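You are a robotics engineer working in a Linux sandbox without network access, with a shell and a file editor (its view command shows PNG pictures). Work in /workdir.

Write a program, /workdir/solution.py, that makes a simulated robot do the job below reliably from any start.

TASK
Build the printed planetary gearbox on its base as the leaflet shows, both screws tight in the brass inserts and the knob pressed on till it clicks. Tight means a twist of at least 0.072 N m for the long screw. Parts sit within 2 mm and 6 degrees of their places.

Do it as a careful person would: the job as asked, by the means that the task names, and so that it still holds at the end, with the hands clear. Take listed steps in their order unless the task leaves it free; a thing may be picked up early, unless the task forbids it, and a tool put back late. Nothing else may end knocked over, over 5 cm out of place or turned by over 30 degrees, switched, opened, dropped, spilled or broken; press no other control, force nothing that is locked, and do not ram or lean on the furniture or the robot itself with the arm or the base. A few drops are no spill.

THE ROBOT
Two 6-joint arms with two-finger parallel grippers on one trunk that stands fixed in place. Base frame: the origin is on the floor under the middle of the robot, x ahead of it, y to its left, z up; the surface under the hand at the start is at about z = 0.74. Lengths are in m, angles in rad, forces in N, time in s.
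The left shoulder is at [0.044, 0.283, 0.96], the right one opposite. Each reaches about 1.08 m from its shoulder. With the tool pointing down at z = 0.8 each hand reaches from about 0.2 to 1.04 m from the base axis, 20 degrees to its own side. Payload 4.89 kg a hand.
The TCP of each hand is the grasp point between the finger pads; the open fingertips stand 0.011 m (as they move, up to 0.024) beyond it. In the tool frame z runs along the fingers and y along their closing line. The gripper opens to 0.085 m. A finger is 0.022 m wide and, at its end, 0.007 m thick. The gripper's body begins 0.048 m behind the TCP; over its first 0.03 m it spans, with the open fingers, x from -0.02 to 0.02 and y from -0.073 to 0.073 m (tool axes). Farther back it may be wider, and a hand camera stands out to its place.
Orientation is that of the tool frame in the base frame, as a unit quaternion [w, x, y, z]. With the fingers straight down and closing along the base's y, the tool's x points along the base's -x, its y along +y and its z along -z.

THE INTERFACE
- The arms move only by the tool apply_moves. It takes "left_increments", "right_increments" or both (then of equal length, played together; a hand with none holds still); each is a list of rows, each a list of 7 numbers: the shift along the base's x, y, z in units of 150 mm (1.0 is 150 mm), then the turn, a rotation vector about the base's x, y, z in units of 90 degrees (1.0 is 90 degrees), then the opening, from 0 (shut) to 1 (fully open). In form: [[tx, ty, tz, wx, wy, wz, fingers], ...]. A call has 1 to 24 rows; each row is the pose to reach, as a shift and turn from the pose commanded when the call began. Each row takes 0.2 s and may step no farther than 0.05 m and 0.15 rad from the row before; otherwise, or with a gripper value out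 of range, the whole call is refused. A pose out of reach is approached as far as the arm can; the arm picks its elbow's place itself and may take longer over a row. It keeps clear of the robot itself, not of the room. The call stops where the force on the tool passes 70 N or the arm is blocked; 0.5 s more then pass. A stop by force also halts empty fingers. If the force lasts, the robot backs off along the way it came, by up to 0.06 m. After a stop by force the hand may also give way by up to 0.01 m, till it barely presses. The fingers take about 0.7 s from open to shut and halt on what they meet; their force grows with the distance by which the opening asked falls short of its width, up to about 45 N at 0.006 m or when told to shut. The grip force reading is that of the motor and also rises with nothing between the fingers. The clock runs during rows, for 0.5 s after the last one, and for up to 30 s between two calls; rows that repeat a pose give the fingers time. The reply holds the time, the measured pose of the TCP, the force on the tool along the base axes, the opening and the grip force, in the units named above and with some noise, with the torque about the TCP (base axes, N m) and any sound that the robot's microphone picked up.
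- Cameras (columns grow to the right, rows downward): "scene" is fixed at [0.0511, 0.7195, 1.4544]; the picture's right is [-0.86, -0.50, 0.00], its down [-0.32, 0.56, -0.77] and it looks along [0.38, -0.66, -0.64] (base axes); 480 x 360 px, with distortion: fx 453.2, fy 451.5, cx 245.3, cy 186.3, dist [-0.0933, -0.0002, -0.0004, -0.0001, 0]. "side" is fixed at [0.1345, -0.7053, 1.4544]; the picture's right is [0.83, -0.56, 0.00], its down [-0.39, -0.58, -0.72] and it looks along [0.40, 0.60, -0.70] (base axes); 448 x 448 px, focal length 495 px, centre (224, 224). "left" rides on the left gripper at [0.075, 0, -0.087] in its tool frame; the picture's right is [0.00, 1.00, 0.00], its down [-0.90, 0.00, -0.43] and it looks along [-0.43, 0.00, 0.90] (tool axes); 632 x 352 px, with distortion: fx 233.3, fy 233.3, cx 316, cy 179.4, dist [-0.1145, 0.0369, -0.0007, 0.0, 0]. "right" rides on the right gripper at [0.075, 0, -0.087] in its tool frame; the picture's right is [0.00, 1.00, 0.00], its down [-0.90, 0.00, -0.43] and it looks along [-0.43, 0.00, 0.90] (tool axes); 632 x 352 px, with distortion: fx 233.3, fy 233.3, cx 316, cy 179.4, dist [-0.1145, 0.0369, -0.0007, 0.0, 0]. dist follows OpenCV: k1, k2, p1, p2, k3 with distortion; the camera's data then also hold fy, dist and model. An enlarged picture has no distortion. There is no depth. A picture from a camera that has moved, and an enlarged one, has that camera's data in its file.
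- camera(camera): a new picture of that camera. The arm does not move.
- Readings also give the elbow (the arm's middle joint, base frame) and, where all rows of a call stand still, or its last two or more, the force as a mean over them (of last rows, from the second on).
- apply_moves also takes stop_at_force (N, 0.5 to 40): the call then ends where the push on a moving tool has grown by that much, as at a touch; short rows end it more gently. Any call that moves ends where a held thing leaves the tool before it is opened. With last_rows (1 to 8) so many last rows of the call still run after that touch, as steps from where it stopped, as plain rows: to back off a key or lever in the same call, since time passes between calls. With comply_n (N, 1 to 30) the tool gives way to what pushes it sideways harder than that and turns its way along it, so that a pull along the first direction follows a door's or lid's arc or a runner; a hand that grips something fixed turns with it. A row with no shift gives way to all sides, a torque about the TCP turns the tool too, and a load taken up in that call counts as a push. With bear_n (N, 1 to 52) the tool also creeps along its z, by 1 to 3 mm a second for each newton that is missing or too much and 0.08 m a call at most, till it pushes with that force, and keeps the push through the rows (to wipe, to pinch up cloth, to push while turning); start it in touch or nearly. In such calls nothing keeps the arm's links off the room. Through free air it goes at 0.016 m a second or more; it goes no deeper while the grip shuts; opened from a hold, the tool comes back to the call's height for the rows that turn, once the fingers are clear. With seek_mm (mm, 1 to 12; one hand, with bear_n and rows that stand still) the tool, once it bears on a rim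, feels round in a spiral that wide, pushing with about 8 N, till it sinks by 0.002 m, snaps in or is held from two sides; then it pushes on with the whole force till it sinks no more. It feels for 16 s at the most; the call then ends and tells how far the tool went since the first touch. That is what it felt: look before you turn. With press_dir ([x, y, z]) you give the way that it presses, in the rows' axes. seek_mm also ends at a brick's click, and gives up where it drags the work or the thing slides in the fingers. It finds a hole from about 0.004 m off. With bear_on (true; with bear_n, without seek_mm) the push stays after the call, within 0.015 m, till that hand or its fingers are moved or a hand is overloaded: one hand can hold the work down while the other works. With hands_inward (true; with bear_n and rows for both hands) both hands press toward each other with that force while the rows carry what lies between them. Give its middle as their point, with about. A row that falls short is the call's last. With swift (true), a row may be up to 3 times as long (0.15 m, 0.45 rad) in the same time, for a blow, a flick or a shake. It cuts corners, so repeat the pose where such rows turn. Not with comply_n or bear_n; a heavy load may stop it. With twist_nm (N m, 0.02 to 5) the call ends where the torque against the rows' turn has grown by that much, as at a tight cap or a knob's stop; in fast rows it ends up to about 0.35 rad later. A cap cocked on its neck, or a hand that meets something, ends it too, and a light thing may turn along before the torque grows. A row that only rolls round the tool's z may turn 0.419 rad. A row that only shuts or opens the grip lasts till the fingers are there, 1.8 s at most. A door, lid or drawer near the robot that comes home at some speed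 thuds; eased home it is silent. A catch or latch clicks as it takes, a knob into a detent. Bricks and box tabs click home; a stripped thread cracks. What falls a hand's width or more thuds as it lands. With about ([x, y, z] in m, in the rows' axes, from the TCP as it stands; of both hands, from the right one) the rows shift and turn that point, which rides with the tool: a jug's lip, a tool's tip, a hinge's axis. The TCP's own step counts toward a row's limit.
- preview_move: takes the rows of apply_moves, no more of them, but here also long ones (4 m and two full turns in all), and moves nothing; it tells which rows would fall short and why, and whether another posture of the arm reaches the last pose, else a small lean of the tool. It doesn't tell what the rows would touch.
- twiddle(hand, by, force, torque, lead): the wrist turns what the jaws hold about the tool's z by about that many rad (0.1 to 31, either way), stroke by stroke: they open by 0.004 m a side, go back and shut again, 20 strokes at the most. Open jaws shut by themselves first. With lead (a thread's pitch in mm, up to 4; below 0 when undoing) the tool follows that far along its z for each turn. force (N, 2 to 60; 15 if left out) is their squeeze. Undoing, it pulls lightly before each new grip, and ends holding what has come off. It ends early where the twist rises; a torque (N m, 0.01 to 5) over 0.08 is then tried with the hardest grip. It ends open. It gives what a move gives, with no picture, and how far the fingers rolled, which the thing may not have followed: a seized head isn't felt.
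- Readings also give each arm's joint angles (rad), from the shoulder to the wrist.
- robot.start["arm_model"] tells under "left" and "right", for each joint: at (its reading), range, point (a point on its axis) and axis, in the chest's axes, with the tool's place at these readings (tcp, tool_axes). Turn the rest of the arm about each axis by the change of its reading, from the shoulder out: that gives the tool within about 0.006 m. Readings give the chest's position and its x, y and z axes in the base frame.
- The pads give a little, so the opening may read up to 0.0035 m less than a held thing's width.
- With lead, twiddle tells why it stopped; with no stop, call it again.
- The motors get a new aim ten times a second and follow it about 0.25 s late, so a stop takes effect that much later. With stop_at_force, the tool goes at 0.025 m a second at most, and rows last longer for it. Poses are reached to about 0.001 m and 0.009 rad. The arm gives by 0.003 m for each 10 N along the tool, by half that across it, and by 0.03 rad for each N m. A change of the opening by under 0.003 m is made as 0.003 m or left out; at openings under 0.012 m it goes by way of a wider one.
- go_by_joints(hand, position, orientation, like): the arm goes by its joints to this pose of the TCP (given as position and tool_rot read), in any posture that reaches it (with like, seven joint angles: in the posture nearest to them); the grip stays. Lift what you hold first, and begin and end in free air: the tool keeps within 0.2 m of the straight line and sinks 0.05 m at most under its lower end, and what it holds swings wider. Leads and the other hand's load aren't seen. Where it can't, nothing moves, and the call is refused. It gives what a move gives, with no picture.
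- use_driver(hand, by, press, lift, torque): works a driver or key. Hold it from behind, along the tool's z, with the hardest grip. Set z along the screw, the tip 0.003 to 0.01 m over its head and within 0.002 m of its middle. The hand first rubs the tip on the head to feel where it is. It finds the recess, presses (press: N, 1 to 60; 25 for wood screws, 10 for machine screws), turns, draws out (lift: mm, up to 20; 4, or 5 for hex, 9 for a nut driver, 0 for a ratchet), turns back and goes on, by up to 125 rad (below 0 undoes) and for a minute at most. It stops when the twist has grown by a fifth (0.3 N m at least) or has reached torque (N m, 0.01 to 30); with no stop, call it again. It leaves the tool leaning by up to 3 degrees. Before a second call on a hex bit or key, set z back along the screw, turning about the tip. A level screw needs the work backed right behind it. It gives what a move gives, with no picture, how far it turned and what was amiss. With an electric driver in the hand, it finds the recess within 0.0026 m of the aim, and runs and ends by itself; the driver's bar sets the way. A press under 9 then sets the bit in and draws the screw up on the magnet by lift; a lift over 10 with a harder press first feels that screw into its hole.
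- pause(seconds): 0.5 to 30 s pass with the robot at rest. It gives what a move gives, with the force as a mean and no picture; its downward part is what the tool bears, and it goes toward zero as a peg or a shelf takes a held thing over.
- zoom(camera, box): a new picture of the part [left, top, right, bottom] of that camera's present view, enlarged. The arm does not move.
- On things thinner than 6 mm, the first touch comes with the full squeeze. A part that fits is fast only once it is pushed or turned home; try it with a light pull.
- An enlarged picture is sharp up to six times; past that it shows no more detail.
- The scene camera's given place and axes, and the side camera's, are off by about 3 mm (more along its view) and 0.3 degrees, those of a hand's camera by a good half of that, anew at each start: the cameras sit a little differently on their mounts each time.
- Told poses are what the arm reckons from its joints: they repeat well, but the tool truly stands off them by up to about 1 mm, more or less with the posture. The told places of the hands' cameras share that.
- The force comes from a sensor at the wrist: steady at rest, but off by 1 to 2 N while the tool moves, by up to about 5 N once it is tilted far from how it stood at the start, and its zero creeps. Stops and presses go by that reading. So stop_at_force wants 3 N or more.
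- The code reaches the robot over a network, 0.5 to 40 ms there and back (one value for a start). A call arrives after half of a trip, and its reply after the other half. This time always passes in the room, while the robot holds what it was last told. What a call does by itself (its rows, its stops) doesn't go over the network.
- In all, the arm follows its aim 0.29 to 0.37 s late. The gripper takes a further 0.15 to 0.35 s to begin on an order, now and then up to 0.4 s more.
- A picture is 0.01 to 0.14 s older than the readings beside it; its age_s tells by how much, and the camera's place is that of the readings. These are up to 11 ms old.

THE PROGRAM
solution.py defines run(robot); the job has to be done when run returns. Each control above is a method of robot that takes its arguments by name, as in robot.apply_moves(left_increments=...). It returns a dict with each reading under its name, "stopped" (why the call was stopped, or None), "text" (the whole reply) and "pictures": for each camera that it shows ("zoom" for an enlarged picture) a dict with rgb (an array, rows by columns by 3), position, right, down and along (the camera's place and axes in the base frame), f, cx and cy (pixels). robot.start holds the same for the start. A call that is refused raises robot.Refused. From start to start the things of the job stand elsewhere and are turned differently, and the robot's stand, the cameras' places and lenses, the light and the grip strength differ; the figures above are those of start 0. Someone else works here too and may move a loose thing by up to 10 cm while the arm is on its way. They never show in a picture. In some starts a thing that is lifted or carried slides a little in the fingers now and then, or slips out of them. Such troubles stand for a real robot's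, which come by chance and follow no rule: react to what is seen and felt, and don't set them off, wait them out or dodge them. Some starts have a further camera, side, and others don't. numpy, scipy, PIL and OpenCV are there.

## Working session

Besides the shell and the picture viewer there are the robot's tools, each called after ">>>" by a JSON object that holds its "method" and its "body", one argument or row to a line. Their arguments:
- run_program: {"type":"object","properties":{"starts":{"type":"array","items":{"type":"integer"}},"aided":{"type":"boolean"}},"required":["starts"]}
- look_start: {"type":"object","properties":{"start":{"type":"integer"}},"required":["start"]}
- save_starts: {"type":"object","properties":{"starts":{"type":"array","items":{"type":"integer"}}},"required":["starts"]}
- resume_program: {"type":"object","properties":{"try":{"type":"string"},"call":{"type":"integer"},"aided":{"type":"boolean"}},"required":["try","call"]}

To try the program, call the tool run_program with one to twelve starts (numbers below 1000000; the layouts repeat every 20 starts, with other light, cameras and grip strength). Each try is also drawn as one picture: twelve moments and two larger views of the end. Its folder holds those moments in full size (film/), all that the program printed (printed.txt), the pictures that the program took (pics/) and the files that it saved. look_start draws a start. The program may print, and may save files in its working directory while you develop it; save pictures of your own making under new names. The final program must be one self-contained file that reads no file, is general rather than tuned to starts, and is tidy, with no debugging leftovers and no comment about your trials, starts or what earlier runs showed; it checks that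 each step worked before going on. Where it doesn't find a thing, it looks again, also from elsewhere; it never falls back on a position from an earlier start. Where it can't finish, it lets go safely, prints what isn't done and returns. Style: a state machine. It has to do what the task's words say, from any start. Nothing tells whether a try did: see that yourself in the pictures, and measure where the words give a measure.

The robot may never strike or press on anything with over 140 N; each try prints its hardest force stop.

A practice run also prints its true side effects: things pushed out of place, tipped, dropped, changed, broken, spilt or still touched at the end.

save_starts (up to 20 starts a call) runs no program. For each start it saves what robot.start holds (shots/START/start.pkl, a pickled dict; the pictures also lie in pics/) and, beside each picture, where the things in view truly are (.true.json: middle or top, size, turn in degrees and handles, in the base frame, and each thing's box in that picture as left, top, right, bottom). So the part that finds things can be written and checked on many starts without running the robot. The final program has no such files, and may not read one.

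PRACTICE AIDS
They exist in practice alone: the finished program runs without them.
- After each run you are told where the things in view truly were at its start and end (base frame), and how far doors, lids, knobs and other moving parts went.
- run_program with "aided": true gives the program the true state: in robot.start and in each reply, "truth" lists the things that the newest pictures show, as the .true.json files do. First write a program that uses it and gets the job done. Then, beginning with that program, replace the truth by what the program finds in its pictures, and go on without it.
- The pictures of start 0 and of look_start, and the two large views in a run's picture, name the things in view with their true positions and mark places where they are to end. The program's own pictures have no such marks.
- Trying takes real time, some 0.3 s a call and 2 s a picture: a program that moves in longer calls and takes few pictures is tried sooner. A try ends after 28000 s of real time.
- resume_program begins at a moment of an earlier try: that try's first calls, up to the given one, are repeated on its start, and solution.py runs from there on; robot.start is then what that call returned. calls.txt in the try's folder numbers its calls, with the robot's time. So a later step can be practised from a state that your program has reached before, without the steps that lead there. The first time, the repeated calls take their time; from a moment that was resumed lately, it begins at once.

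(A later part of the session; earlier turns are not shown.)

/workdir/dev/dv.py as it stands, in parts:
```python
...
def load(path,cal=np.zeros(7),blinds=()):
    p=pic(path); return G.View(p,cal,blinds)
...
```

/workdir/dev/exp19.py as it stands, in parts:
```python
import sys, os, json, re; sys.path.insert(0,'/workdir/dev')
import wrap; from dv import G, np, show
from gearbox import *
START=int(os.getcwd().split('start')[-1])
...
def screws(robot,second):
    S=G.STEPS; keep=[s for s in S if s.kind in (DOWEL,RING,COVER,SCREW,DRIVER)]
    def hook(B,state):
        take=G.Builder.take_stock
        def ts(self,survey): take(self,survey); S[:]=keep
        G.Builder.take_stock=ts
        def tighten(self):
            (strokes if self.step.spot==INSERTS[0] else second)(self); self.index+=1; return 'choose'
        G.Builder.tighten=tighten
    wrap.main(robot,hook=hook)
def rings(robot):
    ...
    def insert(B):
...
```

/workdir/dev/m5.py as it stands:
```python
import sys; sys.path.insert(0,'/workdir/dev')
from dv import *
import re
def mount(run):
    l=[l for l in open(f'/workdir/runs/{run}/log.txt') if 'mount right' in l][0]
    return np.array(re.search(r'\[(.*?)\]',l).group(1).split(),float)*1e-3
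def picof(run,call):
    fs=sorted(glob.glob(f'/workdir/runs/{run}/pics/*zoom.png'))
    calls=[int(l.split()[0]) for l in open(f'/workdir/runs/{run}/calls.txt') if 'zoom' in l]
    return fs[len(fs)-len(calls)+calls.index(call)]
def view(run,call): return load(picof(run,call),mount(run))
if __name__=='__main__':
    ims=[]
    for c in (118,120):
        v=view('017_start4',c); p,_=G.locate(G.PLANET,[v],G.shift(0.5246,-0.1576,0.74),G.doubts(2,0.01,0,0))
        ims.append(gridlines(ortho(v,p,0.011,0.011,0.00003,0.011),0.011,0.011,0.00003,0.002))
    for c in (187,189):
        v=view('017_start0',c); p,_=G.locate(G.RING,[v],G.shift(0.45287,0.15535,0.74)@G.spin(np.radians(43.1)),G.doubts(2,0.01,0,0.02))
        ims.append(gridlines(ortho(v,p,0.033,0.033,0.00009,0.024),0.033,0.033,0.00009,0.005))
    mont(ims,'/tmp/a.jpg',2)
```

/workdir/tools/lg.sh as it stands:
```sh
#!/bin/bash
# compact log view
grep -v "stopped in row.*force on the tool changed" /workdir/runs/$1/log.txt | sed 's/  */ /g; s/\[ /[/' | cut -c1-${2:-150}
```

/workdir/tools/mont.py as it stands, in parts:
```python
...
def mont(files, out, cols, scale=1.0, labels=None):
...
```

```bash
cd /workdir; sed -i 's/^from gearbox import \*/from gearbox import *\nimport wrap as W/; s/wrap\.main/W.main/' dev/exp19.py; sed -i 's/^import wrap; from dv/from dv/' dev/exp19.py; head -7 dev/exp19.py; python3 - <<'E'
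import json,re,numpy as np
R=json.load(open('/workdir/runs/019_start10/reach.json'))
for r in R:
    P=np.array(r['poses']); t=r['text'].replace('\n',' ')
    m=re.search(r'row ([\d, ]+) \((.*)\)',t)
    bad=set(map(int,m.group(1).split(','))) if m else set()
    why=re.sub(r'; short by.*','',m.group(2))[:60] if m else t[:60]
    if len(P)==24: print(r['hand'][0],'x%.2f z%.2f'%(P[0,0,3],P[0,2,3]),''.join('#' if k+1 in bad else '.' for k in range(24)),why)
    else: print('x%.2f y%.2f'%tuple(P[0,:2,3]),'yaw %.0f'%np.degrees(np.arctan2(-P[0,1,0],-P[0,0,0])),'camup' if P[5,2,0]>0 else 'camdn',''.join('#' if k+1 in bad else '.' for k in range(14)),why[:45])
E
```

```text
import sys, os, json, re; sys.path.insert(0,'/workdir/dev')
from dv import G, np, show
from gearbox import *
import wrap as W
START=int(os.getcwd().split('start')[-1])
def reachmap(robot):
    B=G.Builder(robot); out=[]
r x0.15 z0.77 .####################### row 2: the arm would meet the robot's body
r x0.20 z0.77 .####################### row 2: the arm would meet the robot's body
r x0.25 z0.77 ..###################### row 3: the arm would meet the robot's body
r x0.30 z0.77 ....#################### row 5: the arm would meet the robot's body
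r x0.35 z0.77 .......................# row 24: the arm would meet the other arm
r x0.42 z0.77 .......................# row 24: joint 3 at its end (1 is at the shoulder)
r x0.50 z0.77 ......................## row 23: joint 3 at its end (1 is at the shoulder)
r x0.60 z0.77 .....................### row 22: joint 3 at its end (1 is at the shoulder)
r x0.15 z0.87 ..###################### row 3: the arm would meet the robot's body
r x0.20 z0.87 ...##################### row 4: the arm would meet the robot's body
r x0.25 z0.87 .....################### row 6: the arm would meet the robot's body
r x0.30 z0.87 ....................#### row 21: the arm would meet the other arm
r x0.35 z0.87 .....................### row 22: the arm would meet the other arm
r x0.42 z0.87 .......................# row 24: joint 3 at its end (1 is at the shoulder)
r x0.50 z0.87 ......................## row 23: joint 3 at its end (1 is at the shoulder)
r x0.60 z0.87 .....................### row 22: joint 3 at its end (1 is at the shoulder)
r x0.15 z1.00 ...##################### row 4: the arm would meet the robot's body
r x0.20 z1.00 ....#################### row 5: the arm would meet the robot's body
r x0.25 z1.00 .....################### row 6: the arm would meet the robot's body
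r x0.30 z1.00 ....................#### row 21: the arm would meet the other arm
r x0.35 z1.00 .......................# row 24: joint 3 at its end (1 is at the shoulder)
r x0.42 z1.00 ......................## row 23: joint 3 at its end (1 is at the shoulder)
r x0.50 z1.00 .....................### row 22: joint 3 at its end (1 is at the shoulder)
r x0.60 z1.00 ....................#### row 21: joint 3 at its end (1 is at the shoulder)
r x0.15 z1.12 ....#################### row 5: the arm can't take that pose from this posture
r x0.20 z1.12 ......################## row 7: the arm would meet the robot's body
r x0.25 z1.12 ......################## row 7: the arm would meet the robot's body
r x0.30 z1.12 ....................#### row 21: the arm would meet the other arm
r x0.35 z1.12 ......................## row 23: joint 3 at its end (1 is at the shoulder)
r x0.42 z1.12 .....................### row 22: joint 3 at its end (1 is at the shoulder)
r x0.50 z1.12 ....................#### row 21: joint 3 at its end (1 is at the shoulder)
r x0.60 z1.12 ...................##### row 20: joint 3 at its end (1 is at the shoulder)
x0.30 y-0.10 yaw -0 camup .............. every row is in reach
x0.30 y-0.10 yaw -0 camdn .......####### row 8: the arm would meet the robot's body
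x0.30 y-0.10 yaw 46 camup .............. every row is in reach
x0.30 y-0.10 yaw 46 camdn .......####### row 8: the arm would meet the robot's body
x0.30 y-0.10 yaw 90 camup .............. every row is in reach
x0.30 y-0.10 yaw 90 camdn .........##### row 10: the arm would meet the robot's body
x0.30 y-0.10 yaw -46 camup .............. every row is in reach
x0.30 y-0.10 yaw -46 camdn .............# row 14: the arm would meet the robot's body
x0.30 y-0.10 yaw -90 camup .........##### row 10: the arm would meet the robot's body
x0.30 y-0.10 yaw -90 camdn .............. every row is in reach
x0.30 y-0.10 yaw 143 camup ............## row 13: the arm would meet the robot's body
x0.30 y-0.10 yaw 143 camdn .............. every row is in reach
x0.45 y0.00 yaw -0 camup .............. every row is in reach
x0.45 y0.00 yaw -0 camdn ..........#### row 11: the arm would meet the robot's body
x0.45 y0.00 yaw 46 camup .............. every row is in reach
x0.45 y0.00 yaw 46 camdn .............. every row is in reach
x0.45 y0.00 yaw 90 camup .............. every row is in reach
x0.45 y0.00 yaw 90 camdn .............. every row is in reach
x0.45 y0.00 yaw -46 camup .............. every row is in reach
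x0.45 y0.00 yaw -46 camdn .............. every row is in reach
x0.45 y0.00 yaw -90 camup .............. every row is in reach
x0.45 y0.00 yaw -90 camdn .............. every row is in reach
x0.45 y0.00 yaw 143 camup ............## row 13: the arm would meet the robot's body
x0.45 y0.00 yaw 143 camdn .............. every row is in reach
x0.45 y-0.25 yaw -0 camup .............. every row is in reach
x0.45 y-0.25 yaw -0 camdn ..........#### row 11: the arm would meet the robot's body
x0.45 y-0.25 yaw 46 camup .............. every row is in reach
x0.45 y-0.25 yaw 46 camdn .........##### row 10: the arm would meet the robot's body
x0.45 y-0.25 yaw 90 camup .............. every row is in reach
x0.45 y-0.25 yaw 90 camdn .............. every row is in reach
x0.45 y-0.25 yaw -46 camup .............. every row is in reach
x0.45 y-0.25 yaw -46 camdn ............## row 13: the arm would meet the robot's body
x0.45 y-0.25 yaw -90 camup .............. every row is in reach
x0.45 y-0.25 yaw -90 camdn .............. every row is in reach
x0.45 y-0.25 yaw 143 camup ...........### row 12: the arm would meet the robot's body
x0.45 y-0.25 yaw 143 camdn .............. every row is in reach
x0.30 y0.10 yaw -0 camup .............. every row is in reach
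x0.30 y0.10 yaw -0 camdn .......####### row 8: the arm would meet the robot's body
x0.30 y0.10 yaw 46 camup .............. every row is in reach
x0.30 y0.10 yaw 46 camdn .........##### row 10: the arm would meet the robot's body
x0.30 y0.10 yaw 90 camup .............# row 14: the arm would meet the other arm
x0.30 y0.10 yaw 90 camdn .............. every row is in reach
x0.30 y0.10 yaw -46 camup .............. every row is in reach
x0.30 y0.10 yaw -46 camdn .......####### row 8: the arm would meet the other arm
x0.30 y0.10 yaw -90 camup .............. every row is in reach
x0.30 y0.10 yaw -90 camdn .............# row 14: the arm would meet the other arm
x0.30 y0.10 yaw 143 camup ............## row 13: the arm would meet the robot's body
x0.30 y0.10 yaw 143 camdn .............. every row is in reach
l x0.15 z0.87 ..###################### row 3: the arm would meet the robot's body
l x0.20 z0.87 ...##################### row 4: the arm would meet the robot's body
l x0.25 z0.87 .....################### row 6: the arm would meet the robot's body
l x0.30 z0.87 ....................#### row 21: the arm would meet the other arm
l x0.35 z0.87 .....................### row 22: the arm would meet the other arm
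l x0.42 z0.87 .......................# row 24: joint 3 at its end (1 is at the shoulder)
l x0.50 z0.87 ......................## row 23: joint 3 at its end (1 is at the shoulder)
l x0.60 z0.87 .....................### row 22: joint 3 at its end (1 is at the shoulder)
```

>>> {"method": "run_program", "body": {
  "starts": [0,20,2,8,4]
}}

```text
start 0: the program ran to its end; ended at 734 s after 415 calls; force stops 0; side effects: none; picture: runs/020_start0/film.png
truly, at the start (base frame, m): gearbox base middle [0.396, -0.002, 0.755], turned -109.0 degrees; planet gear middle [0.419, 0.369, 0.746], turned -156.0 degrees; planet gear middle [0.328, 0.325, 0.746], turned -124.0 degrees; planet gear middle [0.216, 0.142, 0.746], turned -154.0 degrees; planet gear middle [0.554, -0.005, 0.746], turned -128.0 degrees; planet gear middle [0.492, -0.028, 0.746], turned -65.0 degrees; planet gear middle [0.237, -0.007, 0.746], turned 8.0 degrees; ball bearing middle [0.302, 0.107, 0.756], turned -90.0 degrees; ball bearing middle [0.358, 0.107, 0.756], turned -90.0 degrees; output carrier middle [0.256, -0.088, 0.757], turned 56.0 degrees; middle carrier middle [0.532, -0.257, 0.756], turned -15.0 degrees; sun gear middle [0.454, -0.277, 0.761], turned -143.0 degrees; dowel pin middle [0.321, -0.17, 0.785], turned -81.0 degrees; dowel pin middle [0.326, -0.204, 0.785], turned -81.0 degrees; ring gear middle [0.454, 0.155, 0.752], turned 43.0 degrees; ring gear middle [0.516, 0.252, 0.752], turned -31.0 degrees
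truly, at the end (base frame, m): gearbox base middle [0.464, 0.012, 0.755], turned 58.0 degrees; planet gear middle [0.419, 0.369, 0.746], turned -156.0 degrees; planet gear middle [0.328, 0.325, 0.746], turned -124.0 degrees; planet gear middle [0.216, 0.142, 0.746], turned -154.0 degrees; planet gear middle [0.554, -0.005, 0.746], turned -128.0 degrees; planet gear middle [0.467, -0.116, 0.746], turned -19.0 degrees; planet gear middle [0.237, -0.007, 0.746], turned 8.0 degrees; ball bearing middle [0.323, 0.126, 0.756], turned -79.0 degrees; ball bearing middle [0.378, 0.137, 0.756], turned -80.0 degrees; output carrier middle [0.256, -0.088, 0.757], turned 56.0 degrees; middle carrier middle [0.532, -0.257, 0.756], turned -15.0 degrees; sun gear middle [0.454, -0.277, 0.761], turned -143.0 degrees; dowel pin middle [0.472, -0.019, 0.789], turned 92.0 degrees; dowel pin middle [0.457, 0.043, 0.789], turned 92.0 degrees; ring gear middle [0.464, 0.012, 0.782], turned -122.0 degrees; ring gear middle [0.464, 0.011, 0.806], turned 58.0 degrees
END index 9 calls 415 real 1865 cpu 51

start 20: the program ran to its end; ended at 845 s after 524 calls; force stops 0; side effects: none; picture: runs/020_start20/film.png
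truly, at the start (base frame, m): gearbox base middle [0.396, -0.002, 0.755], turned -109.0 degrees; planet gear middle [0.419, 0.369, 0.746], turned -156.0 degrees; planet gear middle [0.328, 0.325, 0.746], turned -124.0 degrees; planet gear middle [0.216, 0.142, 0.746], turned -154.0 degrees; planet gear middle [0.554, -0.005, 0.746], turned -128.0 degrees; planet gear middle [0.492, -0.028, 0.746], turned -65.0 degrees; planet gear middle [0.237, -0.007, 0.746], turned 8.0 degrees; ball bearing middle [0.302, 0.107, 0.756], turned -90.0 degrees; ball bearing middle [0.358, 0.107, 0.756], turned -90.0 degrees; output carrier middle [0.256, -0.088, 0.757], turned 56.0 degrees; middle carrier middle [0.532, -0.257, 0.756], turned -15.0 degrees; sun gear middle [0.454, -0.277, 0.761], turned -143.0 degrees; dowel pin middle [0.326, -0.204, 0.785], turned -81.0 degrees; ring gear middle [0.454, 0.155, 0.752], turned 43.0 degrees; ring gear middle [0.516, 0.252, 0.752], turned -31.0 degrees; gearbox cover middle [0.413, -0.166, 0.754], turned -108.0 degrees
truly, at the end (base frame, m): gearbox base middle [0.397, -0.003, 0.755], turned -111.0 degrees; planet gear middle [0.419, 0.369, 0.746], turned -156.0 degrees; planet gear middle [0.328, 0.325, 0.746], turned -124.0 degrees; planet gear middle [0.216, 0.142, 0.746], turned -154.0 degrees; planet gear middle [0.554, -0.005, 0.746], turned -128.0 degrees; planet gear middle [0.492, -0.028, 0.746], turned -65.0 degrees; planet gear middle [0.237, -0.007, 0.746], turned 8.0 degrees; ball bearing middle [0.302, 0.107, 0.756], turned -90.0 degrees; ball bearing middle [0.358, 0.107, 0.756], turned -90.0 degrees; output carrier middle [0.256, -0.088, 0.757], turned 56.0 degrees; middle carrier middle [0.532, -0.257, 0.756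], turned -15.0 degrees; sun gear middle [0.454, -0.277, 0.761], turned -143.0 degrees; dowel pin middle [0.384, 0.025, 0.789], turned -77.0 degrees; ring gear middle [0.397, -0.003, 0.782], turned 69.0 degrees; ring gear middle [0.398, -0.004, 0.806], turned -111.0 degrees; gearbox cover middle [0.397, -0.004, 0.822], turned -111.0 degrees
END index 9 calls 524 real 2084 cpu 46

start 2: the program ran to its end; ended at 976 s after 611 calls; force stops 0; side effects: gear planet3 is still touched; picture: runs/020_start2/film.png
truly, at the start (base frame, m): gearbox base middle [0.434, -0.063, 0.755], turned -88.0 degrees; planet gear middle [0.507, 0.213, 0.746], turned -85.0 degrees; planet gear middle [0.546, -0.03, 0.746], turned -20.0 degrees; planet gear middle [0.351, -0.083, 0.746], turned 0.0 degrees; planet gear middle [0.389, 0.114, 0.752], turned -167.0 degrees; planet gear middle [0.284, 0.005, 0.746], turned -84.0 degrees; planet gear middle [0.496, 0.263, 0.746], turned -11.0 degrees; ball bearing middle [0.355, 0.047, 0.756], turned -96.0 degrees; ball bearing middle [0.41, 0.04, 0.756], turned -96.0 degrees; output carrier middle [0.601, -0.045, 0.757], turned 56.0 degrees; middle carrier middle [0.303, -0.044, 0.756], turned 179.0 degrees; sun gear middle [0.435, -0.289, 0.761], turned -51.0 degrees; dowel pin middle [0.386, -0.171, 0.785], turned -90.0 degrees; dowel pin middle [0.387, -0.206, 0.785], turned -90.0 degrees; ring gear middle [0.545, 0.039, 0.752], turned 86.0 degrees; ring gear middle [0.306, 0.261, 0.752], turned -33.0 degrees
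truly, at the end (base frame, m): gearbox base middle [0.428, -0.067, 0.755], turned -90.0 degrees; planet gear middle [0.436, -0.08, 0.787], turned -145.0 degrees; planet gear middle [0.436, -0.054, 0.787], turned 44.0 degrees; planet gear middle [0.447, -0.068, 0.807], turned 8.0 degrees; planet gear middle [0.106, -0.038, 0.146], turned -132.0 degrees; planet gear middle [0.423, -0.056, 0.811], turned 37.0 degrees; planet gear middle [0.414, -0.066, 0.787], turned -3.0 degrees; ball bearing middle [0.355, 0.047, 0.756], turned -96.0 degrees; ball bearing middle [0.428, -0.067, 0.769], turned -96.0 degrees; output carrier middle [0.428, -0.067, 0.775], turned 58.0 degrees; middle carrier middle [0.431, -0.068, 0.798], turned 124.0 degrees; sun gear middle [0.435, -0.289, 0.761], turned -51.0 degrees; dowel pin middle [0.402, -0.049, 0.809], turned -116.0 degrees; dowel pin middle [0.455, -0.087, 0.809], turned -94.0 degrees; ring gear middle [0.428, -0.068, 0.782], turned 99.0 degrees; ring gear middle [0.46, -0.074, 0.802], turned -98.0 degrees
END index 12 calls 611 real 1838 cpu 100 Trouble('the part is not where it was')

start 8: the program ran to its end; ended at 1036 s after 652 calls; force stops 0; side effects: gear ring0 is still touched; picture: runs/020_start8/film.png
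truly, at the start (base frame, m): gearbox base middle [0.45, -0.008, 0.755], turned -92.0 degrees; planet gear middle [0.477, 0.283, 0.746], turned -167.0 degrees; planet gear middle [0.56, 0.15, 0.746], turned 43.0 degrees; planet gear middle [0.476, 0.108, 0.746], turned 99.0 degrees; planet gear middle [0.517, 0.101, 0.746], turned -70.0 degrees; planet gear middle [0.362, -0.088, 0.746], turned 126.0 degrees; planet gear middle [0.327, 0.282, 0.746], turned 75.0 degrees; ball bearing middle [0.35, 0.096, 0.756], turned -84.0 degrees; ball bearing middle [0.406, 0.102, 0.756], turned -84.0 degrees; output carrier middle [0.307, -0.1, 0.757], turned 87.0 degrees; middle carrier middle [0.591, -0.083, 0.756], turned -29.0 degrees; sun gear middle [0.594, -0.22, 0.761], turned -110.0 degrees; dowel pin middle [0.434, -0.174, 0.785], turned -94.0 degrees; dowel pin middle [0.432, -0.209, 0.785], turned -94.0 degrees; ring gear middle [0.565, 0.012, 0.752], turned -86.0 degrees; ring gear middle [0.543, 0.222, 0.752], turned 9.0 degrees
truly, at the end (base frame, m): gearbox base middle [0.449, -0.006, 0.755], turned -93.0 degrees; planet gear middle [0.435, -0.013, 0.787], turned -133.0 degrees; planet gear middle [0.453, -0.021, 0.808], turned -45.0 degrees; planet gear middle [0.458, 0.005, 0.808], turned 147.0 degrees; planet gear middle [0.461, -0.015, 0.787], turned -132.0 degrees; planet gear middle [0.434, -0.004, 0.808], turned 104.0 degrees; planet gear middle [0.45, 0.009, 0.787], turned 75.0 degrees; ball bearing middle [0.35, 0.096, 0.756], turned -84.0 degrees; ball bearing middle [0.449, -0.006, 0.769], turned -80.0 degrees; output carrier middle [0.449, -0.006, 0.774], turned 85.0 degrees; middle carrier middle [0.448, -0.006, 0.797], turned -70.0 degrees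; sun gear middle [0.594, -0.22, 0.761], turned -110.0 degrees; dowel pin middle [0.427, 0.017, 0.789], turned -81.0 degrees; dowel pin middle [0.47, -0.03, 0.789], turned -104.0 degrees; ring gear middle [0.476, -0.001, 0.876], turned 87.0 degrees; ring gear middle [0.448, -0.006, 0.782], turned -3.0 degrees
END index 12 calls 652 real 1614 cpu 99 Trouble('the gearbox is not where it was')

start 4: the program ran to its end; ended at 524 s after 319 calls; force stops 0; side effects: none; picture: runs/020_start4/film.png
truly, at the start (base frame, m): gearbox base middle [0.411, -0.112, 0.755], turned -105.0 degrees; planet gear middle [0.283, 0.167, 0.746], turned -50.0 degrees; planet gear middle [0.25, 0.116, 0.746], turned -132.0 degrees; planet gear middle [0.226, -0.17, 0.746], turned -67.0 degrees; planet gear middle [0.254, 0.019, 0.746], turned 42.0 degrees; planet gear middle [0.216, -0.042, 0.746], turned 132.0 degrees; planet gear middle [0.525, -0.158, 0.746], turned -52.0 degrees; ball bearing middle [0.338, -0.004, 0.756], turned -89.0 degrees; ball bearing middle [0.394, -0.003, 0.756], turned -89.0 degrees; output carrier middle [0.309, -0.161, 0.757], turned 171.0 degrees; middle carrier middle [0.285, -0.085, 0.756], turned 8.0 degrees; sun gear middle [0.421, -0.333, 0.761], turned -167.0 degrees; dowel pin middle [0.36, -0.25, 0.785], turned -90.0 degrees; dowel pin middle [0.36, -0.285, 0.785], turned -90.0 degrees; ring gear middle [0.491, 0.026, 0.752], turned 62.0 degrees; ring gear middle [0.453, 0.2, 0.752], turned -16.0 degrees
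truly, at the end (base frame, m): gearbox base middle [0.412, -0.116, 0.755], turned -104.0 degrees; planet gear middle [0.42, -0.104, 0.787], turned -12.0 degrees; planet gear middle [0.397, -0.115, 0.787], turned -127.0 degrees; planet gear middle [0.226, -0.17, 0.746], turned -67.0 degrees; planet gear middle [0.254, 0.019, 0.746], turned 42.0 degrees; planet gear middle [0.418, -0.129, 0.787], turned -132.0 degrees; ball bearing middle [0.412, -0.116, 0.769], turned -85.0 degrees; ball bearing middle [0.394, -0.003, 0.756], turned -89.0 degrees; output carrier middle [0.412, -0.116, 0.774], turned 175.0 degrees; middle carrier middle [0.285, -0.085, 0.756], turned 8.0 degrees; sun gear middle [0.421, -0.333, 0.761], turned -167.0 degrees; dowel pin middle [0.396, -0.089, 0.789], turned -93.0 degrees; dowel pin middle [0.429, -0.143, 0.789], turned -92.0 degrees; ring gear middle [0.491, 0.026, 0.752], turned 62.0 degrees; ring gear middle [0.467, -0.096, 0.768], turned -78.0 degrees; gearbox cover middle [0.438, -0.237, 0.754], turned -63.0 degrees
END index 7 calls 319 real 700 cpu 73 Trouble('the part is not where it was')
```

```bash
cd /workdir
tools/lg.sh 020_start20 200 | sed -n '/== tighten/,$p' | grep -v "set_fingers<\|settle<" | sed 's/tilt [0-9.]* //; s/None//' | cut -c1-135 | head -90
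```

```text
== tighten [tightening screw 1] call 192 t=352 real 494
 go #195 r [367.80 -17.40 902.90] yaw -0.1 err -0.1 0.0 -0.1 F 0.1 -0.3 0.7 w 16.8 
 over_screw #196 [367.91 -16.88 769.44] yaw -78.9 share 0.66 moved 0.01 0.54 0.47
 go #197 r [368.20 -17.00 863.20] yaw -0.1 err 0.3 -0.1 0.2 F 0.4 0.1 0.9 w 16.8 
 go #198 r [368.30 -17.00 855.20] yaw 0.0 err 0.4 -0.1 0.2 F 0.0 -0.3 1.1 w 16.8 
 roll 2.0 [368.50 -16.80 855.40] yaw 114.6 [ 0. -0.5 1.5] [0.07, 0.03, -0.02] w 0.0168 0.0  t 361.5
zero [-0.01 -0.01 -0.01 -0.01]
 set_fingers #204 r [368.50 -16.70 854.30] yaw 114.5 err 0.6 0.2 -0.7 F 0.1 -0.5 1.4 w 8.9 
 roll -3.6 [368.40 -16.90 853.80] yaw -91.8 [ 0.1 -0.3 0.9] [0.07, 0.02, -0.02] w 0.0089 22.3  t 370.4
 set_fingers #206 r [368.40 -16.90 853.80] yaw -91.8 err 0.5 -0.0 -0.7 F 0.0 -0.1 0.7 w 15.6 
 roll 3.6 [368.10 -16.50 854.10] yaw 114.5 [-0.2 -0.9 0.8] [0.14, -0.01, -0.02] w 0.0156 0.2  t 374.8
 set_fingers #208 r [368.10 -16.40 854.10] yaw 114.4 err 0.2 0.5 -0.4 F 0.1 -0.5 0.7 w 8.9 
 roll -3.6 [367.60 -16.90 854.00] yaw -91.9 [-2.2 -2.3 1.7] [0.01, 0.02, -0.03] w 0.0089 22.5  t 380.7
 set_fingers #210 r [367.60 -16.90 854.00] yaw -91.5 err -0.3 -0.0 -0.1 F -0.4 -0.7 1.4 w 15.6 
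 roll 3.6 [367.50 -17.00 853.90] yaw 114.4 [ 0. -0.4 1.3] [0.06, 0.03, -0.01] w 0.0156 0.0  t 385.1
 set_fingers #212 r [367.50 -16.90 854.00] yaw 114.4 err -0.4 -0.0 -0.1 F 0.3 0.0 1.3 w 8.9 
 roll -3.6 [367.50 -16.40 853.50] yaw -91.8 [-1.2 0.3 0.9] [0.04, 0.04, -0.02] w 0.0089 22.7  t 389.4
 set_fingers #214 r [368.60 -16.70 853.40] yaw -91.8 err 0.7 0.2 -0.2 F -0.6 0.0 1.0 w 15.6 
 roll 3.6 [367.60 -16.00 853.90] yaw 114.4 [ 0.2 -0.6 1. ] [0.09, 0.05, -0.02] w 0.0156 0.0  t 393.7
 set_fingers #216 r [368.10 -16.80 853.80] yaw 114.4 err 0.2 0.1 0.2 F -0.6 -0.7 1.1 w 8.9 
 roll -3.6 [368.10 -16.40 853.30] yaw -91.8 [ 0.1 -0.1 0.8] [0.02, 0.02, 0.0] w 0.0089 22.5  t 398.5
 set_fingers #218 r [368.10 -16.40 853.30] yaw -91.8 err 0.2 0.5 0.1 F -0.1 -0.2 0.9 w 16.1 
 roll 3.6 [368.20 -16.40 853.50] yaw 114.5 [-0.3 -0.3 0.6] [0.04, -0.02, -0.02] w 0.0161 0.0  t 402.9
 set_fingers #220 r [368.10 -16.40 853.40] yaw 114.5 err 0.2 0.5 0.2 F -0.6 -0.4 1.0 w 8.9 
 roll -3.6 [367.70 -16.90 852.90] yaw -91.8 [-2. -2.7 1.4] [-0.03, 0.03, -0.01] w 0.0089 22.6  t 408.0
 set_fingers #222 r [367.70 -16.90 852.90] yaw -91.8 err -0.2 -0.0 0.2 F -0.4 -0.8 1.0 w 15.6 
 roll 3.6 [368.50 -16.90 852.20] yaw 114.4 [-0.4 -0.4 0.7] [0.07, -0.03, -0.01] w 0.0156 0.0  t 412.3
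 set_fingers #224 r [367.70 -16.30 852.40] yaw 114.4 err -0.2 0.6 -0.3 F -0.1 -0.5 0.8 w 8.9 
 roll -3.6 [367.70 -16.10 852.00] yaw -91.8 [-1.2 0.2 0.9] [0.03, -0.03, 0.0] w 0.0089 23.3  t 416.7
 set_fingers #226 r [367.70 -16.10 852.00] yaw -91.6 err -0.2 0.8 -0.2 F -0.7 -0.3 0.8 w 16.3 
 roll 3.6 [368.20 -16.60 851.90] yaw 114.5 [ 0. -0.8 0.9] [0.12, 0.01, -0.02] w 0.0163 0.1  t 421.0
 set_fingers #228 r [367.90 -16.80 851.80] yaw 114.5 err -0.0 0.1 -0.4 F -0.3 -0.8 1.0 w 8.9 
 #229 apply_moves: stopped in row 7 (right hand): the torque grew by the amount asked; the commanded pose is now the measured one
 roll -3.6 [367.60 -16.30 851.40] yaw -7.0 [-0.9 -0.3 1.1] [0.08, 0.06, 0.03] w 0.0089 22.8 stopped in row 7 (right hand): the torque g
held [-0.01 0. -0.01 -0.01]
 set_fingers #234 r [367.70 -16.30 851.40] yaw -6.1 err 0.1 0.0 0.0 F -0.1 -0.2 1.1 w 15.6 
zero [0. -0.02 0. -0.02]
 go #239 r [367.80 -16.30 851.60] yaw 46.7 err 0.2 0.0 0.2 F -0.3 -0.2 0.7 w 15.6 
zero [-0.02 -0.02 -0.01 -0.02]
 set_fingers #244 r [367.80 -16.40 851.60] yaw 46.7 err 0.2 -0.1 0.2 F -0.1 -0.6 0.8 w 8.9 
gripped [-0.02 -0.03 -0.03 -0.03]
 roll -0.07 [367.80 -16.40 851.60] yaw 43.1 [-0.4 -0.2 1.2] [0.06, -0.05, -0.02] w 0.0089 23.2  t 448.3
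[-0.02 -0.02 -0.01]
 roll -0.07 [367.80 -16.40 851.60] yaw 39.0 [-0.2 -0.1 0.7] [0.03, 0.0, -0.01] w 0.0089 22.6  t 452.4
[-0.02 -0.02 -0.01]
 roll -0.07 [367.80 -16.40 851.60] yaw 34.8 [-0.5 -0.4 0.9] [0.09, -0.06, 0.0] w 0.0089 22.0  t 456.6
[-0.02 -0.02 -0.02]
 roll -0.07 [367.80 -16.40 851.50] yaw 30.9 [-0.5 -0.1 1.1] [0.04, -0.03, -0.01] w 0.0089 22.8  t 460.8
[-0.02 -0.02 -0.02]
 roll -0.07 [367.80 -16.40 851.50] yaw 27.1 [-0.4 -0.5 1.3] [0.09, -0.02, -0.01] w 0.0089 23.1  t 465.0
[-0.01 -0.02 -0.03]
 roll -0.07 [367.80 -16.40 851.50] yaw 22.7 [-0.3 -0.5 1.2] [0.08, -0.04, -0.04] w 0.0089 22.3  t 469.1
[-0.02 -0.02 -0.02]
 roll -0.07 [367.80 -16.40 851.50] yaw 18.9 [ 0. -0.9 1.1] [0.13, 0.03, -0.03] w 0.0089 22.8  t 473.3
[-0.03 -0.03 -0.04]
 roll -0.07 [367.80 -16.40 851.50] yaw 14.6 [-0.4 -0.2 1.2] [0.06, -0.04, 0.0] w 0.0089 22.6  t 477.5
[0. -0.01 -0.01]
 roll -0.07 [367.80 -16.40 851.50] yaw 10.8 [-0.1 -0.7 0.9] [0.13, -0.02, 0.0] w 0.0089 22.9  t 481.7
[-0.01 0. -0.01]
 roll -0.07 [367.80 -16.40 851.50] yaw 6.9 [-0.4 -0.3 1.4] [0.06, -0.03, -0.02] w 0.0089 22.9  t 485.8
[-0.03 -0.02 -0.02]
 roll -0.3 [367.80 -16.30 851.50] yaw -10.4 [-0.1 -0.6 1. ] [0.08, 0.0, -0.01] w 0.0089 22.7  t 490.0
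[-0.02 -0.01 -0.03]
 roll -0.3 [367.80 -16.30 851.40] yaw -27.8 [-0.2 -0.2 1. ] [0.06, 0.01, -0.03] w 0.0089 22.5  t 494.2
[-0.03 -0.02 -0.02]
 roll -0.3 [367.80 -16.30 851.40] yaw -45.0 [ 0.1 -0.5 0.6] [0.09, 0.04, -0.02] w 0.0089 23.2  t 498.4
[-0.03 -0.03 -0.02]
 set_fingers #301 r [367.70 -16.30 851.40] yaw -45.0 err 0.1 0.0 0.0 F 0.1 -0.6 0.7 w 15.6 
zero [-0.02 -0.02 -0.02 -0.02]
 set_fingers #306 r [367.80 -16.30 851.40] yaw -45.0 err 0.2 0.0 0.0 F -0.0 -0.5 0.8 w 8.9 
gripped [-0.03 -0.02 -0.02 -0.02]
 roll 0.05 [367.80 -16.30 851.40] yaw -42.3 [-0.2 -0.8 1.1] [0.12, -0.01, -0.03] w 0.0089 23.2  t 514.1
[-0.03 -0.04 -0.03]
 roll 0.05 [367.80 -16.30 851.40] yaw -39.3 [-0.7 -0.3 0.8] [0.07, -0.07, -0.02] w 0.0089 22.9  t 518.3
[-0.02 -0.01 -0.01]
 roll 0.05 [367.80 -16.30 851.40] yaw -36.4 [ 0.2 -0.6 0.9] [0.09, 0.04, -0.02] w 0.0089 23.5  t 522.5
[-0.02 -0.02 -0.02]
 roll 0.05 [367.80 -16.30 851.40] yaw -33.7 [-0.2 -0.3 0.9] [0.07, -0.01, -0.04] w 0.0089 22.9  t 526.6
[-0.04 -0.03 -0.03]
 roll 0.05 [367.80 -16.30 851.40] yaw -30.9 [-0.5 -0.6 0.5] [0.09, -0.05, -0.02] w 0.0089 23.3  t 530.8
[-0.01 -0.02 -0.01]
 roll 0.05 [367.80 -16.30 851.40] yaw -27.8 [-0.4 -0.8 1.3] [0.13, -0.03, -0.02] w 0.0089 22.8  t 535.0
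[-0.03 -0.01 -0.03]
 roll 0.05 [367.80 -16.40 851.50] yaw -25.0 [-0.5 -0.2 1.2] [0.04, -0.03, -0.03] w 0.0089 23.2  t 539.2
[-0.02 -0.02 -0.02]
 roll 0.05 [367.80 -16.40 851.50] yaw -22.1 [-0.3 -0.4 0.9] [0.09, -0.01, -0.03] w 0.0089 23.2  t 543.4
[-0.03 -0.02 -0.02]
 set_fingers #343 r [367.80 -16.40 851.50] yaw -22.1 err 0.2 -0.1 0.1 F -0.2 -0.7 0.9 w 15.6 
zero [-0.02 -0.02 -0.02 -0.03]
 #348 twiddle: fingers rolled: 6.004 | strokes: 4
```

```bash
cd /workdir; f(){ tools/lg.sh $1 260 | sed -n "$2" | grep -v "set_fingers\|settle<\|^ roll 3.6\|^ go #" | sed 's/tilt [0-9.]* //; s/None//; s/w 0.00[0-9]* //; s/ t [0-9.]*$//' | cut -c1-$3; }; echo "--- 20 screw2"; f 020_start20 '/#348/,$p' 110 | head -70
```

```text
--- 20 screw2
 #348 twiddle: fingers rolled: 6.004 | strokes: 4
== choose [tightening screw 2] call 350 t=583 real 1380
== tighten [tightening screw 2] call 350 t=583 real 1380
 over_screw #354 [425.27 10.33 768.00] yaw -78.9 share 0.54 moved 0.24 -0.29 -0.97
 settle #356 r [425.10 10.10 862.70] yaw -0.1 err -0.1 0.0 -0.3 F -0.2 -0.8 1.1 w 16.3 
 roll 2.0 [425.30 10.20 854.90] yaw 114.5 [-0.1 -0.7 1. ] [0.12, 0.04, -0.01] w 0.0168 0.1 
zero [-0.01 -0.01 -0.01 0. ]
 roll -3.6 [425.90 10.10 854.60] yaw -91.8 [ 1.7 -1.1 0.8] [0.03, -0.12, 0.01] 22.1 
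 roll -3.6 [424.90 9.60 853.80] yaw -91.6 [-1. -1.2 1. ] [0.15, 0.0, -0.01] 23.0 
 roll -3.6 [425.70 10.40 853.50] yaw -91.6 [-0.2 -0.4 1.1] [0.08, -0.06, -0.02] 22.7 
 roll -3.6 [425.70 9.90 853.10] yaw -91.9 [-0.8 -0.8 1. ] [0.1, -0.04, -0.01] 22.5 
 roll -3.6 [425.00 10.20 852.80] yaw -91.6 [-0.4 -0.9 0.7] [0.13, -0.04, 0.0] 23.1 
 roll -3.6 [425.10 9.80 852.50] yaw -91.8 [-0.6 -0.4 0.9] [0.06, 0.0, 0.0] 23.0 
 roll -3.6 [425.30 10.30 851.70] yaw -91.6 [-0.3 -1. 0.5] [0.13, -0.03, -0.02] 23.0 
 roll -3.6 [425.40 9.80 851.30] yaw -91.8 [-0.5 -0.9 0.9] [0.13, 0.03, -0.02] 23.1 
 roll -3.6 [425.40 10.00 850.80] yaw -91.9 [ 0.1 -0.6 0.9] [0.12, -0.02, -0.02] 23.0 
 #401 apply_moves: stopped in row 6 (right hand): the torque grew by the amount asked; the commanded pose is n
 roll -3.6 [425.50 9.70 850.50] yaw 19.2 [-0.5 -1.1 0.6] [0.11, 0.03, -0.03] 22.3 stopped in row 6 (right hand
held [-0.02 -0.01 -0.01 -0.01]
zero [-0.01 -0.01 0. 0. ]
zero [-0.01 0. -0.01 0. ]
gripped [0.02 0.01 0. 0. ]
 roll -0.07 [425.60 9.80 850.50] yaw 43.4 [-0.2 -0.9 0.8] [0.15, -0.03, 0.03] 22.7 
[0.01 0.02 0.01]
 roll -0.07 [425.60 9.80 850.50] yaw 39.3 [ 0.5 -0.7 0.8] [0.12, 0.08, 0.02] 22.9 
[0.02 0.01 0.02]
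 roll -0.07 [425.60 9.80 850.50] yaw 35.2 [ 0.1 -0.7 0.9] [0.1, 0.04, 0.01] 22.9 
[0. 0. 0.]
 roll -0.07 [425.60 9.80 850.40] yaw 31.5 [-0.3 -0.7 1. ] [0.08, 0.0, 0.01] 22.9 
[0.01 0. 0. ]
 roll -0.07 [425.60 9.80 850.40] yaw 27.4 [-0.1 -0.9 1. ] [0.11, 0.04, 0.03] 22.8 
[0.01 -0.01 -0.01]
 roll -0.07 [425.60 9.80 850.40] yaw 23.2 [ 0.2 -0.7 0.7] [0.11, 0.05, -0.01] 23.3 
[-0.02 -0.03 -0.03]
 roll -0.07 [425.70 9.80 850.40] yaw 19.3 [-0.5 -0.3 0.8] [0.05, -0.05, 0.0] 22.6 
[-0.02 -0.01 -0.02]
 roll -0.07 [425.70 9.80 850.30] yaw 15.3 [ 0.4 -0.8 0.5] [0.1, 0.06, 0.01] 22.5 
[-0.02 -0.02 -0.03]
 roll -0.07 [425.80 9.80 850.30] yaw 11.3 [ 0.1 -0.8 0.9] [0.08, 0.06, 0.03] 22.5 
[0.01 0. 0.01]
 roll -0.07 [425.80 9.80 850.40] yaw 7.3 [ 0.2 -1. 0.8] [0.14, 0.05, 0.07] 22.8 
[0.02 0.01 0.01]
 roll -0.3 [425.80 9.70 850.40] yaw -9.9 [-0.1 -1.1 0.9] [0.07, 0.01, 0.02] 22.7 
[-0.01 -0.01 -0.01]
 roll -0.3 [425.70 9.60 850.40] yaw -27.1 [-0.6 -0.8 1.3] [0.05, 0.05, 0.0] 22.9 
[-0.01 0. -0.02]
 roll -0.3 [425.70 9.60 850.30] yaw -44.3 [-0.5 -0.8 1.4] [0.13, 0.06, 0.0] 22.5 
[-0.02 -0.01 -0.01]
zero [-0.02 -0.02 -0.02 -0.01]
gripped [-0.01 -0.03 0. -0.01]
 roll 0.05 [425.70 9.60 850.30] yaw -41.7 [-0.4 -1. 1.1] [0.13, -0.02, -0.01] 22.4 
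[-0.01 0.01 0. ]
 roll 0.05 [425.70 9.60 850.30] yaw -38.5 [-0.2 -0.3 0.7] [0.09, 0.03, -0.03] 22.8 
[0. -0.01 -0.01]
 roll 0.05 [425.70 9.60 850.30] yaw -36.0 [-0.2 -0.9 0.5] [0.13, -0.01, -0.01] 22.5 
[0. 0.01 0.01]
 roll 0.05 [425.70 9.60 850.30] yaw -33.0 [-0.1 -1. 1. ] [0.15, -0.01, -0.01] 22.7 
[0. 0. 0.]
 roll 0.05 [425.60 9.70 850.30] yaw -30.3 [-0.6 -1. 0.7] [0.16, -0.05, -0.03] 23.0 
[-0.02 0. 0. ]
 roll 0.05 [425.60 9.70 850.30] yaw -27.1 [-0.3 -0.6 0.8] [0.11, 0.01, -0.04] 23.1 
[-0.01 0. -0.01]
 roll 0.05 [425.50 9.80 850.30] yaw -24.6 [-0.2 -0.7 0.6] [0.16, 0.07, 0.0] 22.9 
[0. 0. -0.01]
 roll 0.05 [425.50 9.80 850.30] yaw -21.6 [-0.6 -0.5 1. ] [0.1, 0.02, -0.02] 22.5 
[0. -0.02 -0.02]
zero [0. -0.01 -0.01 -0.02]
 #520 twiddle: fingers rolled: 1.693 | strokes: 4 | stopped: it turns too hard, or the strokes slip, at about 
== choose [tightening screw 2] call 522 t=838 real 2078
== finish [tightening screw 2] call 522 t=838 real 2078
```

```bash
cd /workdir; f(){ tools/lg.sh $1 260 | sed -n "$2" | grep -v "set_fingers\|settle<\|^ roll 3.6\|^left_\|^chest\|^right_joint\|^right_elbow" | sed 's/tilt [0-9.]* //; s/None//; s/w 0.00[0-9]* //; s/ t [0-9.]*$//' | cut -c1-$3; }; echo "--- 0 screw1";  f 020_start0 '/== tighten \[tightening screw 1/,/screw 2/p' 110 | grep -v "^ roll -0.07\|^ roll 0.05" | tr '\n' '|' | cut -c1-3500; echo; echo "--- 0 driver"; f 020_start0 '/== tighten \[tightening screw 2/,$p' 250 | head -70
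```

```text
--- 0 screw1
== tighten [tightening screw 1] call 220 t=394 real 536| go #223 r [369.10 -15.00 902.60] yaw 0.1 err 0.3 1.1 -0.4 F 0.3 -0.1 1.1 w 16.8 | over_screw #224 [368.66 -16.36 769.14] yaw -79.1 share 0.59 moved -0.14 -0.23 0.14| go #225 r [369.00 -15.20 863.00] yaw 0.1 err 0.3 1.2 0.0 F 0.8 0.2 0.4 w 16.8 | settle #226 r [369.20 -15.70 863.00] yaw 0.1 err 0.7 1.5 0.0 F 0.0 -0.6 0.8 w 16.8 | settle #227 r [368.30 -16.60 863.00] yaw 0.1 err 0.2 1.0 0.0 F -0.0 -0.8 1.2 w 16.8 | settle #228 r [368.40 -16.50 863.20] yaw 0.1 err 0.0 1.0 0.2 F -0.3 -0.0 0.8 w 16.8 | go #229 r [368.50 -16.30 855.10] yaw 0.1 err 0.1 1.2 0.1 F -0.1 -0.4 0.9 w 16.8 | roll 2.0 [368.70 -16.20 855.10] yaw 114.7 [-0.2 -1. 1.2] [0.13, -0.03, 0.01] w 0.0168 0.0 |zero [0. 0. 0.01 0. ]| roll -3.6 [368.70 -16.50 854.70] yaw -91.7 [ 0.1 -0.2 0.9] [0.0, 0.04, 0.03] 45.1 | roll -3.6 [369.00 -16.40 854.10] yaw -91.8 [0. 0. 1.6] [-0.01, 0.03, -0.02] 44.6 | roll -3.6 [369.00 -16.50 853.70] yaw -91.7 [-0.5 0. 0.5] [-0.02, -0.03, 0.0] 44.9 | roll -3.6 [368.80 -16.20 853.40] yaw -91.6 [ 0.6 -0.2 1. ] [0.04, 0.06, -0.01] 44.8 | roll -3.6 [368.60 -16.40 852.40] yaw -91.8 [0.1 0.2 0.8] [-0.05, 0.01, -0.01] 44.4 | roll -3.6 [368.50 -16.30 852.10] yaw -91.8 [0.8 0.4 0.4] [-0.07, 0.14, 0.01] 44.8 | #260 apply_moves: stopped in row 5 (right hand): the torque grew by the amount asked; the commanded pose is n| roll -3.6 [368.50 -16.40 852.00] yaw 34.6 [ 0.7 -0.1 0.9] [0.01, 0.11, 0.01] 44.6 stopped in row 5 (right han|held [0.01 0.01 0.01 0.01]|zero [0.01 0.01 0.01 0.01]| go #270 r [368.50 -16.40 852.00] yaw 45.9 err 0.0 0.0 0.0 F 0.4 -0.9 0.9 w 16.4 |zero [0.01 0. 0.01 0.01]|gripped [0.01 0. 0. 0. ]|[0.01 0.01 0. ]|[-0.01 -0.02 -0.03]|[0. -0.01 -0.01]|[0. 0. -0.01]|[0. 0. 0.]|[0. 0. 0.]|[0.01 0. 0. ]|[-0.01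 -0.01 -0.01]|[-0.01 0. 0. ]|[0.01 0.01 0.01]| roll -0.3 [368.50 -16.30 851.90] yaw -11.3 [0.2 0.7 1.3] [-0.08, 0.03, -0.02] 45.0 |[-0.01 -0.01 -0.01]| roll -0.3 [368.60 -16.30 851.80] yaw -28.4 [-0.3 0.4 1.5] [-0.04, -0.04, 0.01] 44.9 |[0. 0. 0.01]| roll -0.3 [368.60 -16.30 851.80] yaw -45.5 [-0.1 -0.5 0.4] [0.09, 0.01, -0.01] 44.3 |[0. -0.01 0. ]|zero [0. 0.01 0.01 0.01]|gripped [0. 0. -0.01 0. ]|[0. 0. 0.]|[0.01 0.01 0.01]|[-0.02 -0.02 -0.02]|[-0.01 -0.01 -0.01]|[-0.01 -0.01 0. ]|[-0.01 -0.02 -0.02]|[0.01 0.02 0.01]|[0. 0. 0.]|zero [0. 0.01 0.01 0. ]| #379 twiddle: fingers rolled: 6.004 | strokes: 4| go #380 r [368.60 -16.50 911.10] yaw -6.3 err 0.2 0.0 -0.2 F 0.8 -0.3 0.2 w 19.6 |== choose [tightening screw 2] call 381 t=629 real 1603|

--- 0 driver
== tighten [tightening screw 2] call 381 t=629 real 1603
 go #384 r [426.30 11.40 902.70] yaw -0.3 err 0.3 -0.3 -0.3 F 0.5 -0.2 -0.2 w 16.8 
 over_screw #385 [425.28 11.35 769.56] yaw -79.1 share 0.75 moved -0.76 -0.33 0.56
[527.44 -368.40 943.69] yaw -2.1 tilt 0.0
== pick [tightening screw 2] call 385 t=633 real 1610
 pick #389 [527.69 -365.89 740.76] yaw -1.5 share 0.80 moved 0.25 2.51 -0.56
 go<pick #390 r [526.80 -367.40 993.40] yaw -1.6 err 0.3 0.1 0.3 F 1.1 -0.4 0.3 w 53.6 
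 go<pick #391 r [526.80 -367.30 942.90] yaw -1.6 err 0.3 0.2 -0.2 F 0.6 -0.6 0.9 w 53.6 
 go<pick #393 r [526.80 -367.50 982.90] yaw -1.6 err 0.3 -0.0 -0.2 F 0.7 -0.3 -2.9 w 42.0 
 go<pick #394 r [526.40 -367.40 1017.90] yaw -1.6 err -0.1 0.1 -0.2 F 0.1 -0.8 -2.4 w 42.0 
 measure_grasp #395 [528.34 -365.41 815.66] yaw -1.5 share 0.77 moved 2.25 1.98 0.01
 go #396 r [526.50 -367.40 1067.80] yaw -1.6 err 0.0 0.1 -0.3 F 0.5 -0.6 -2.4 w 42.0 
 go #400 r [425.90 11.40 1062.30] yaw -1.7 err 0.3 0.4 0.0 F 0.9 0.1 -2.0 w 42.0 
 go #402 r [425.80 11.40 1029.40] yaw -1.7 err 0.2 0.4 57.1 F 1.0 -0.3 -1.4 w 42.0 STOP
touch [426.13 13.41 827.15] yaw -1.6 tilt 0.5
 go #403 r [425.80 11.50 1035.40] yaw -1.7 err 0.0 0.1 0.0 F 1.1 -0.4 -2.5 w 42.0 
 #405 use_driver: turned: 0.0 | stopped: the bit climbs out: the screw is home, or wants a harder push
t: 692.4
right_position: [0.4257, 0.0104, 1.0237]
right_tool_rot: [-0.002, 0.004, 1.0, 0.01]
right_force: [0.9, -0.7, -5.1]
right_torque: [0.13, 0.14, 0.05]
right_width: 0.042
right_finger_force: 44.1
turned: 0.0
stopped: the bit climbs out: the screw is home, or wants a harder push
 #407 use_driver: turned: 0.0 | stopped: the bit has left its recess
t: 718.7
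right_position: [0.4272, 0.0057, 1.0238]
right_tool_rot: [0.011, -0.01, 1.0, -0.003]
right_force: [0.4, -0.5, -5.4]
right_torque: [0.09, 0.09, 0.09]
right_width: 0.042
right_finger_force: 44.1
turned: 0.0
stopped: the bit has left its recess
 go #409 r [427.10 5.80 1074.50] yaw 1.0 err -0.1 0.1 0.7 F 0.6 -0.7 -1.6 w 42.0 
 go #411 r [526.60 -367.00 1018.90] yaw -1.8 err 0.2 0.4 1.0 F 1.1 -0.4 -2.4 w 42.0 
 go #412 r [527.00 -367.00 996.90] yaw -1.8 err 0.6 0.4 59.0 F -0.2 -0.7 -1.7 w 42.0 STOP
 go #414 r [526.00 -366.70 1077.30] yaw -1.8 err -0.4 0.7 0.4 F 0.7 0.0 0.8 w 60.4 
== choose [tightening screw 2] call 414 t=731 real 1863
== finish [tightening screw 2] call 414 t=731 real 1863
 go<park #415 r [349.40 -679.60 1150.30] yaw -0.1 err -0.6 0.4 0.3 F 0.3 -1.0 0.8 w 60.4 
END index 9 calls 415 real 1865 cpu 51 
```

```bash
cd /workdir; grep "#520\|#401\|#348" runs/020_start20/log.txt | cut -c1-250; cat > /tmp/q.py <<'E'
import sys; sys.path.insert(0,'/workdir/dev')
from m5 import *
ims=[];L=[]
for r,c in (('0',397),('0',398),('0',399),('0',404),('0',406),('0',408),('20',350),('20',522)):
    im=cv2.imread(picof('020_start'+r,c)); ims.append(im); L.append(r+':'+str(c))
mont(ims,'/workdir/v/a.jpg',2,0.9,L)
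E
python3 /tmp/q.py
```

```text
      #348 twiddle: fingers rolled: 6.004 | strokes: 4
      #401 apply_moves: stopped in row 6 (right hand): the torque grew by the amount asked; the commanded pose is now the measured one
      #520 twiddle: fingers rolled: 1.693 | strokes: 4 | stopped: it turns too hard, or the strokes slip, at about 0.09 N m
```

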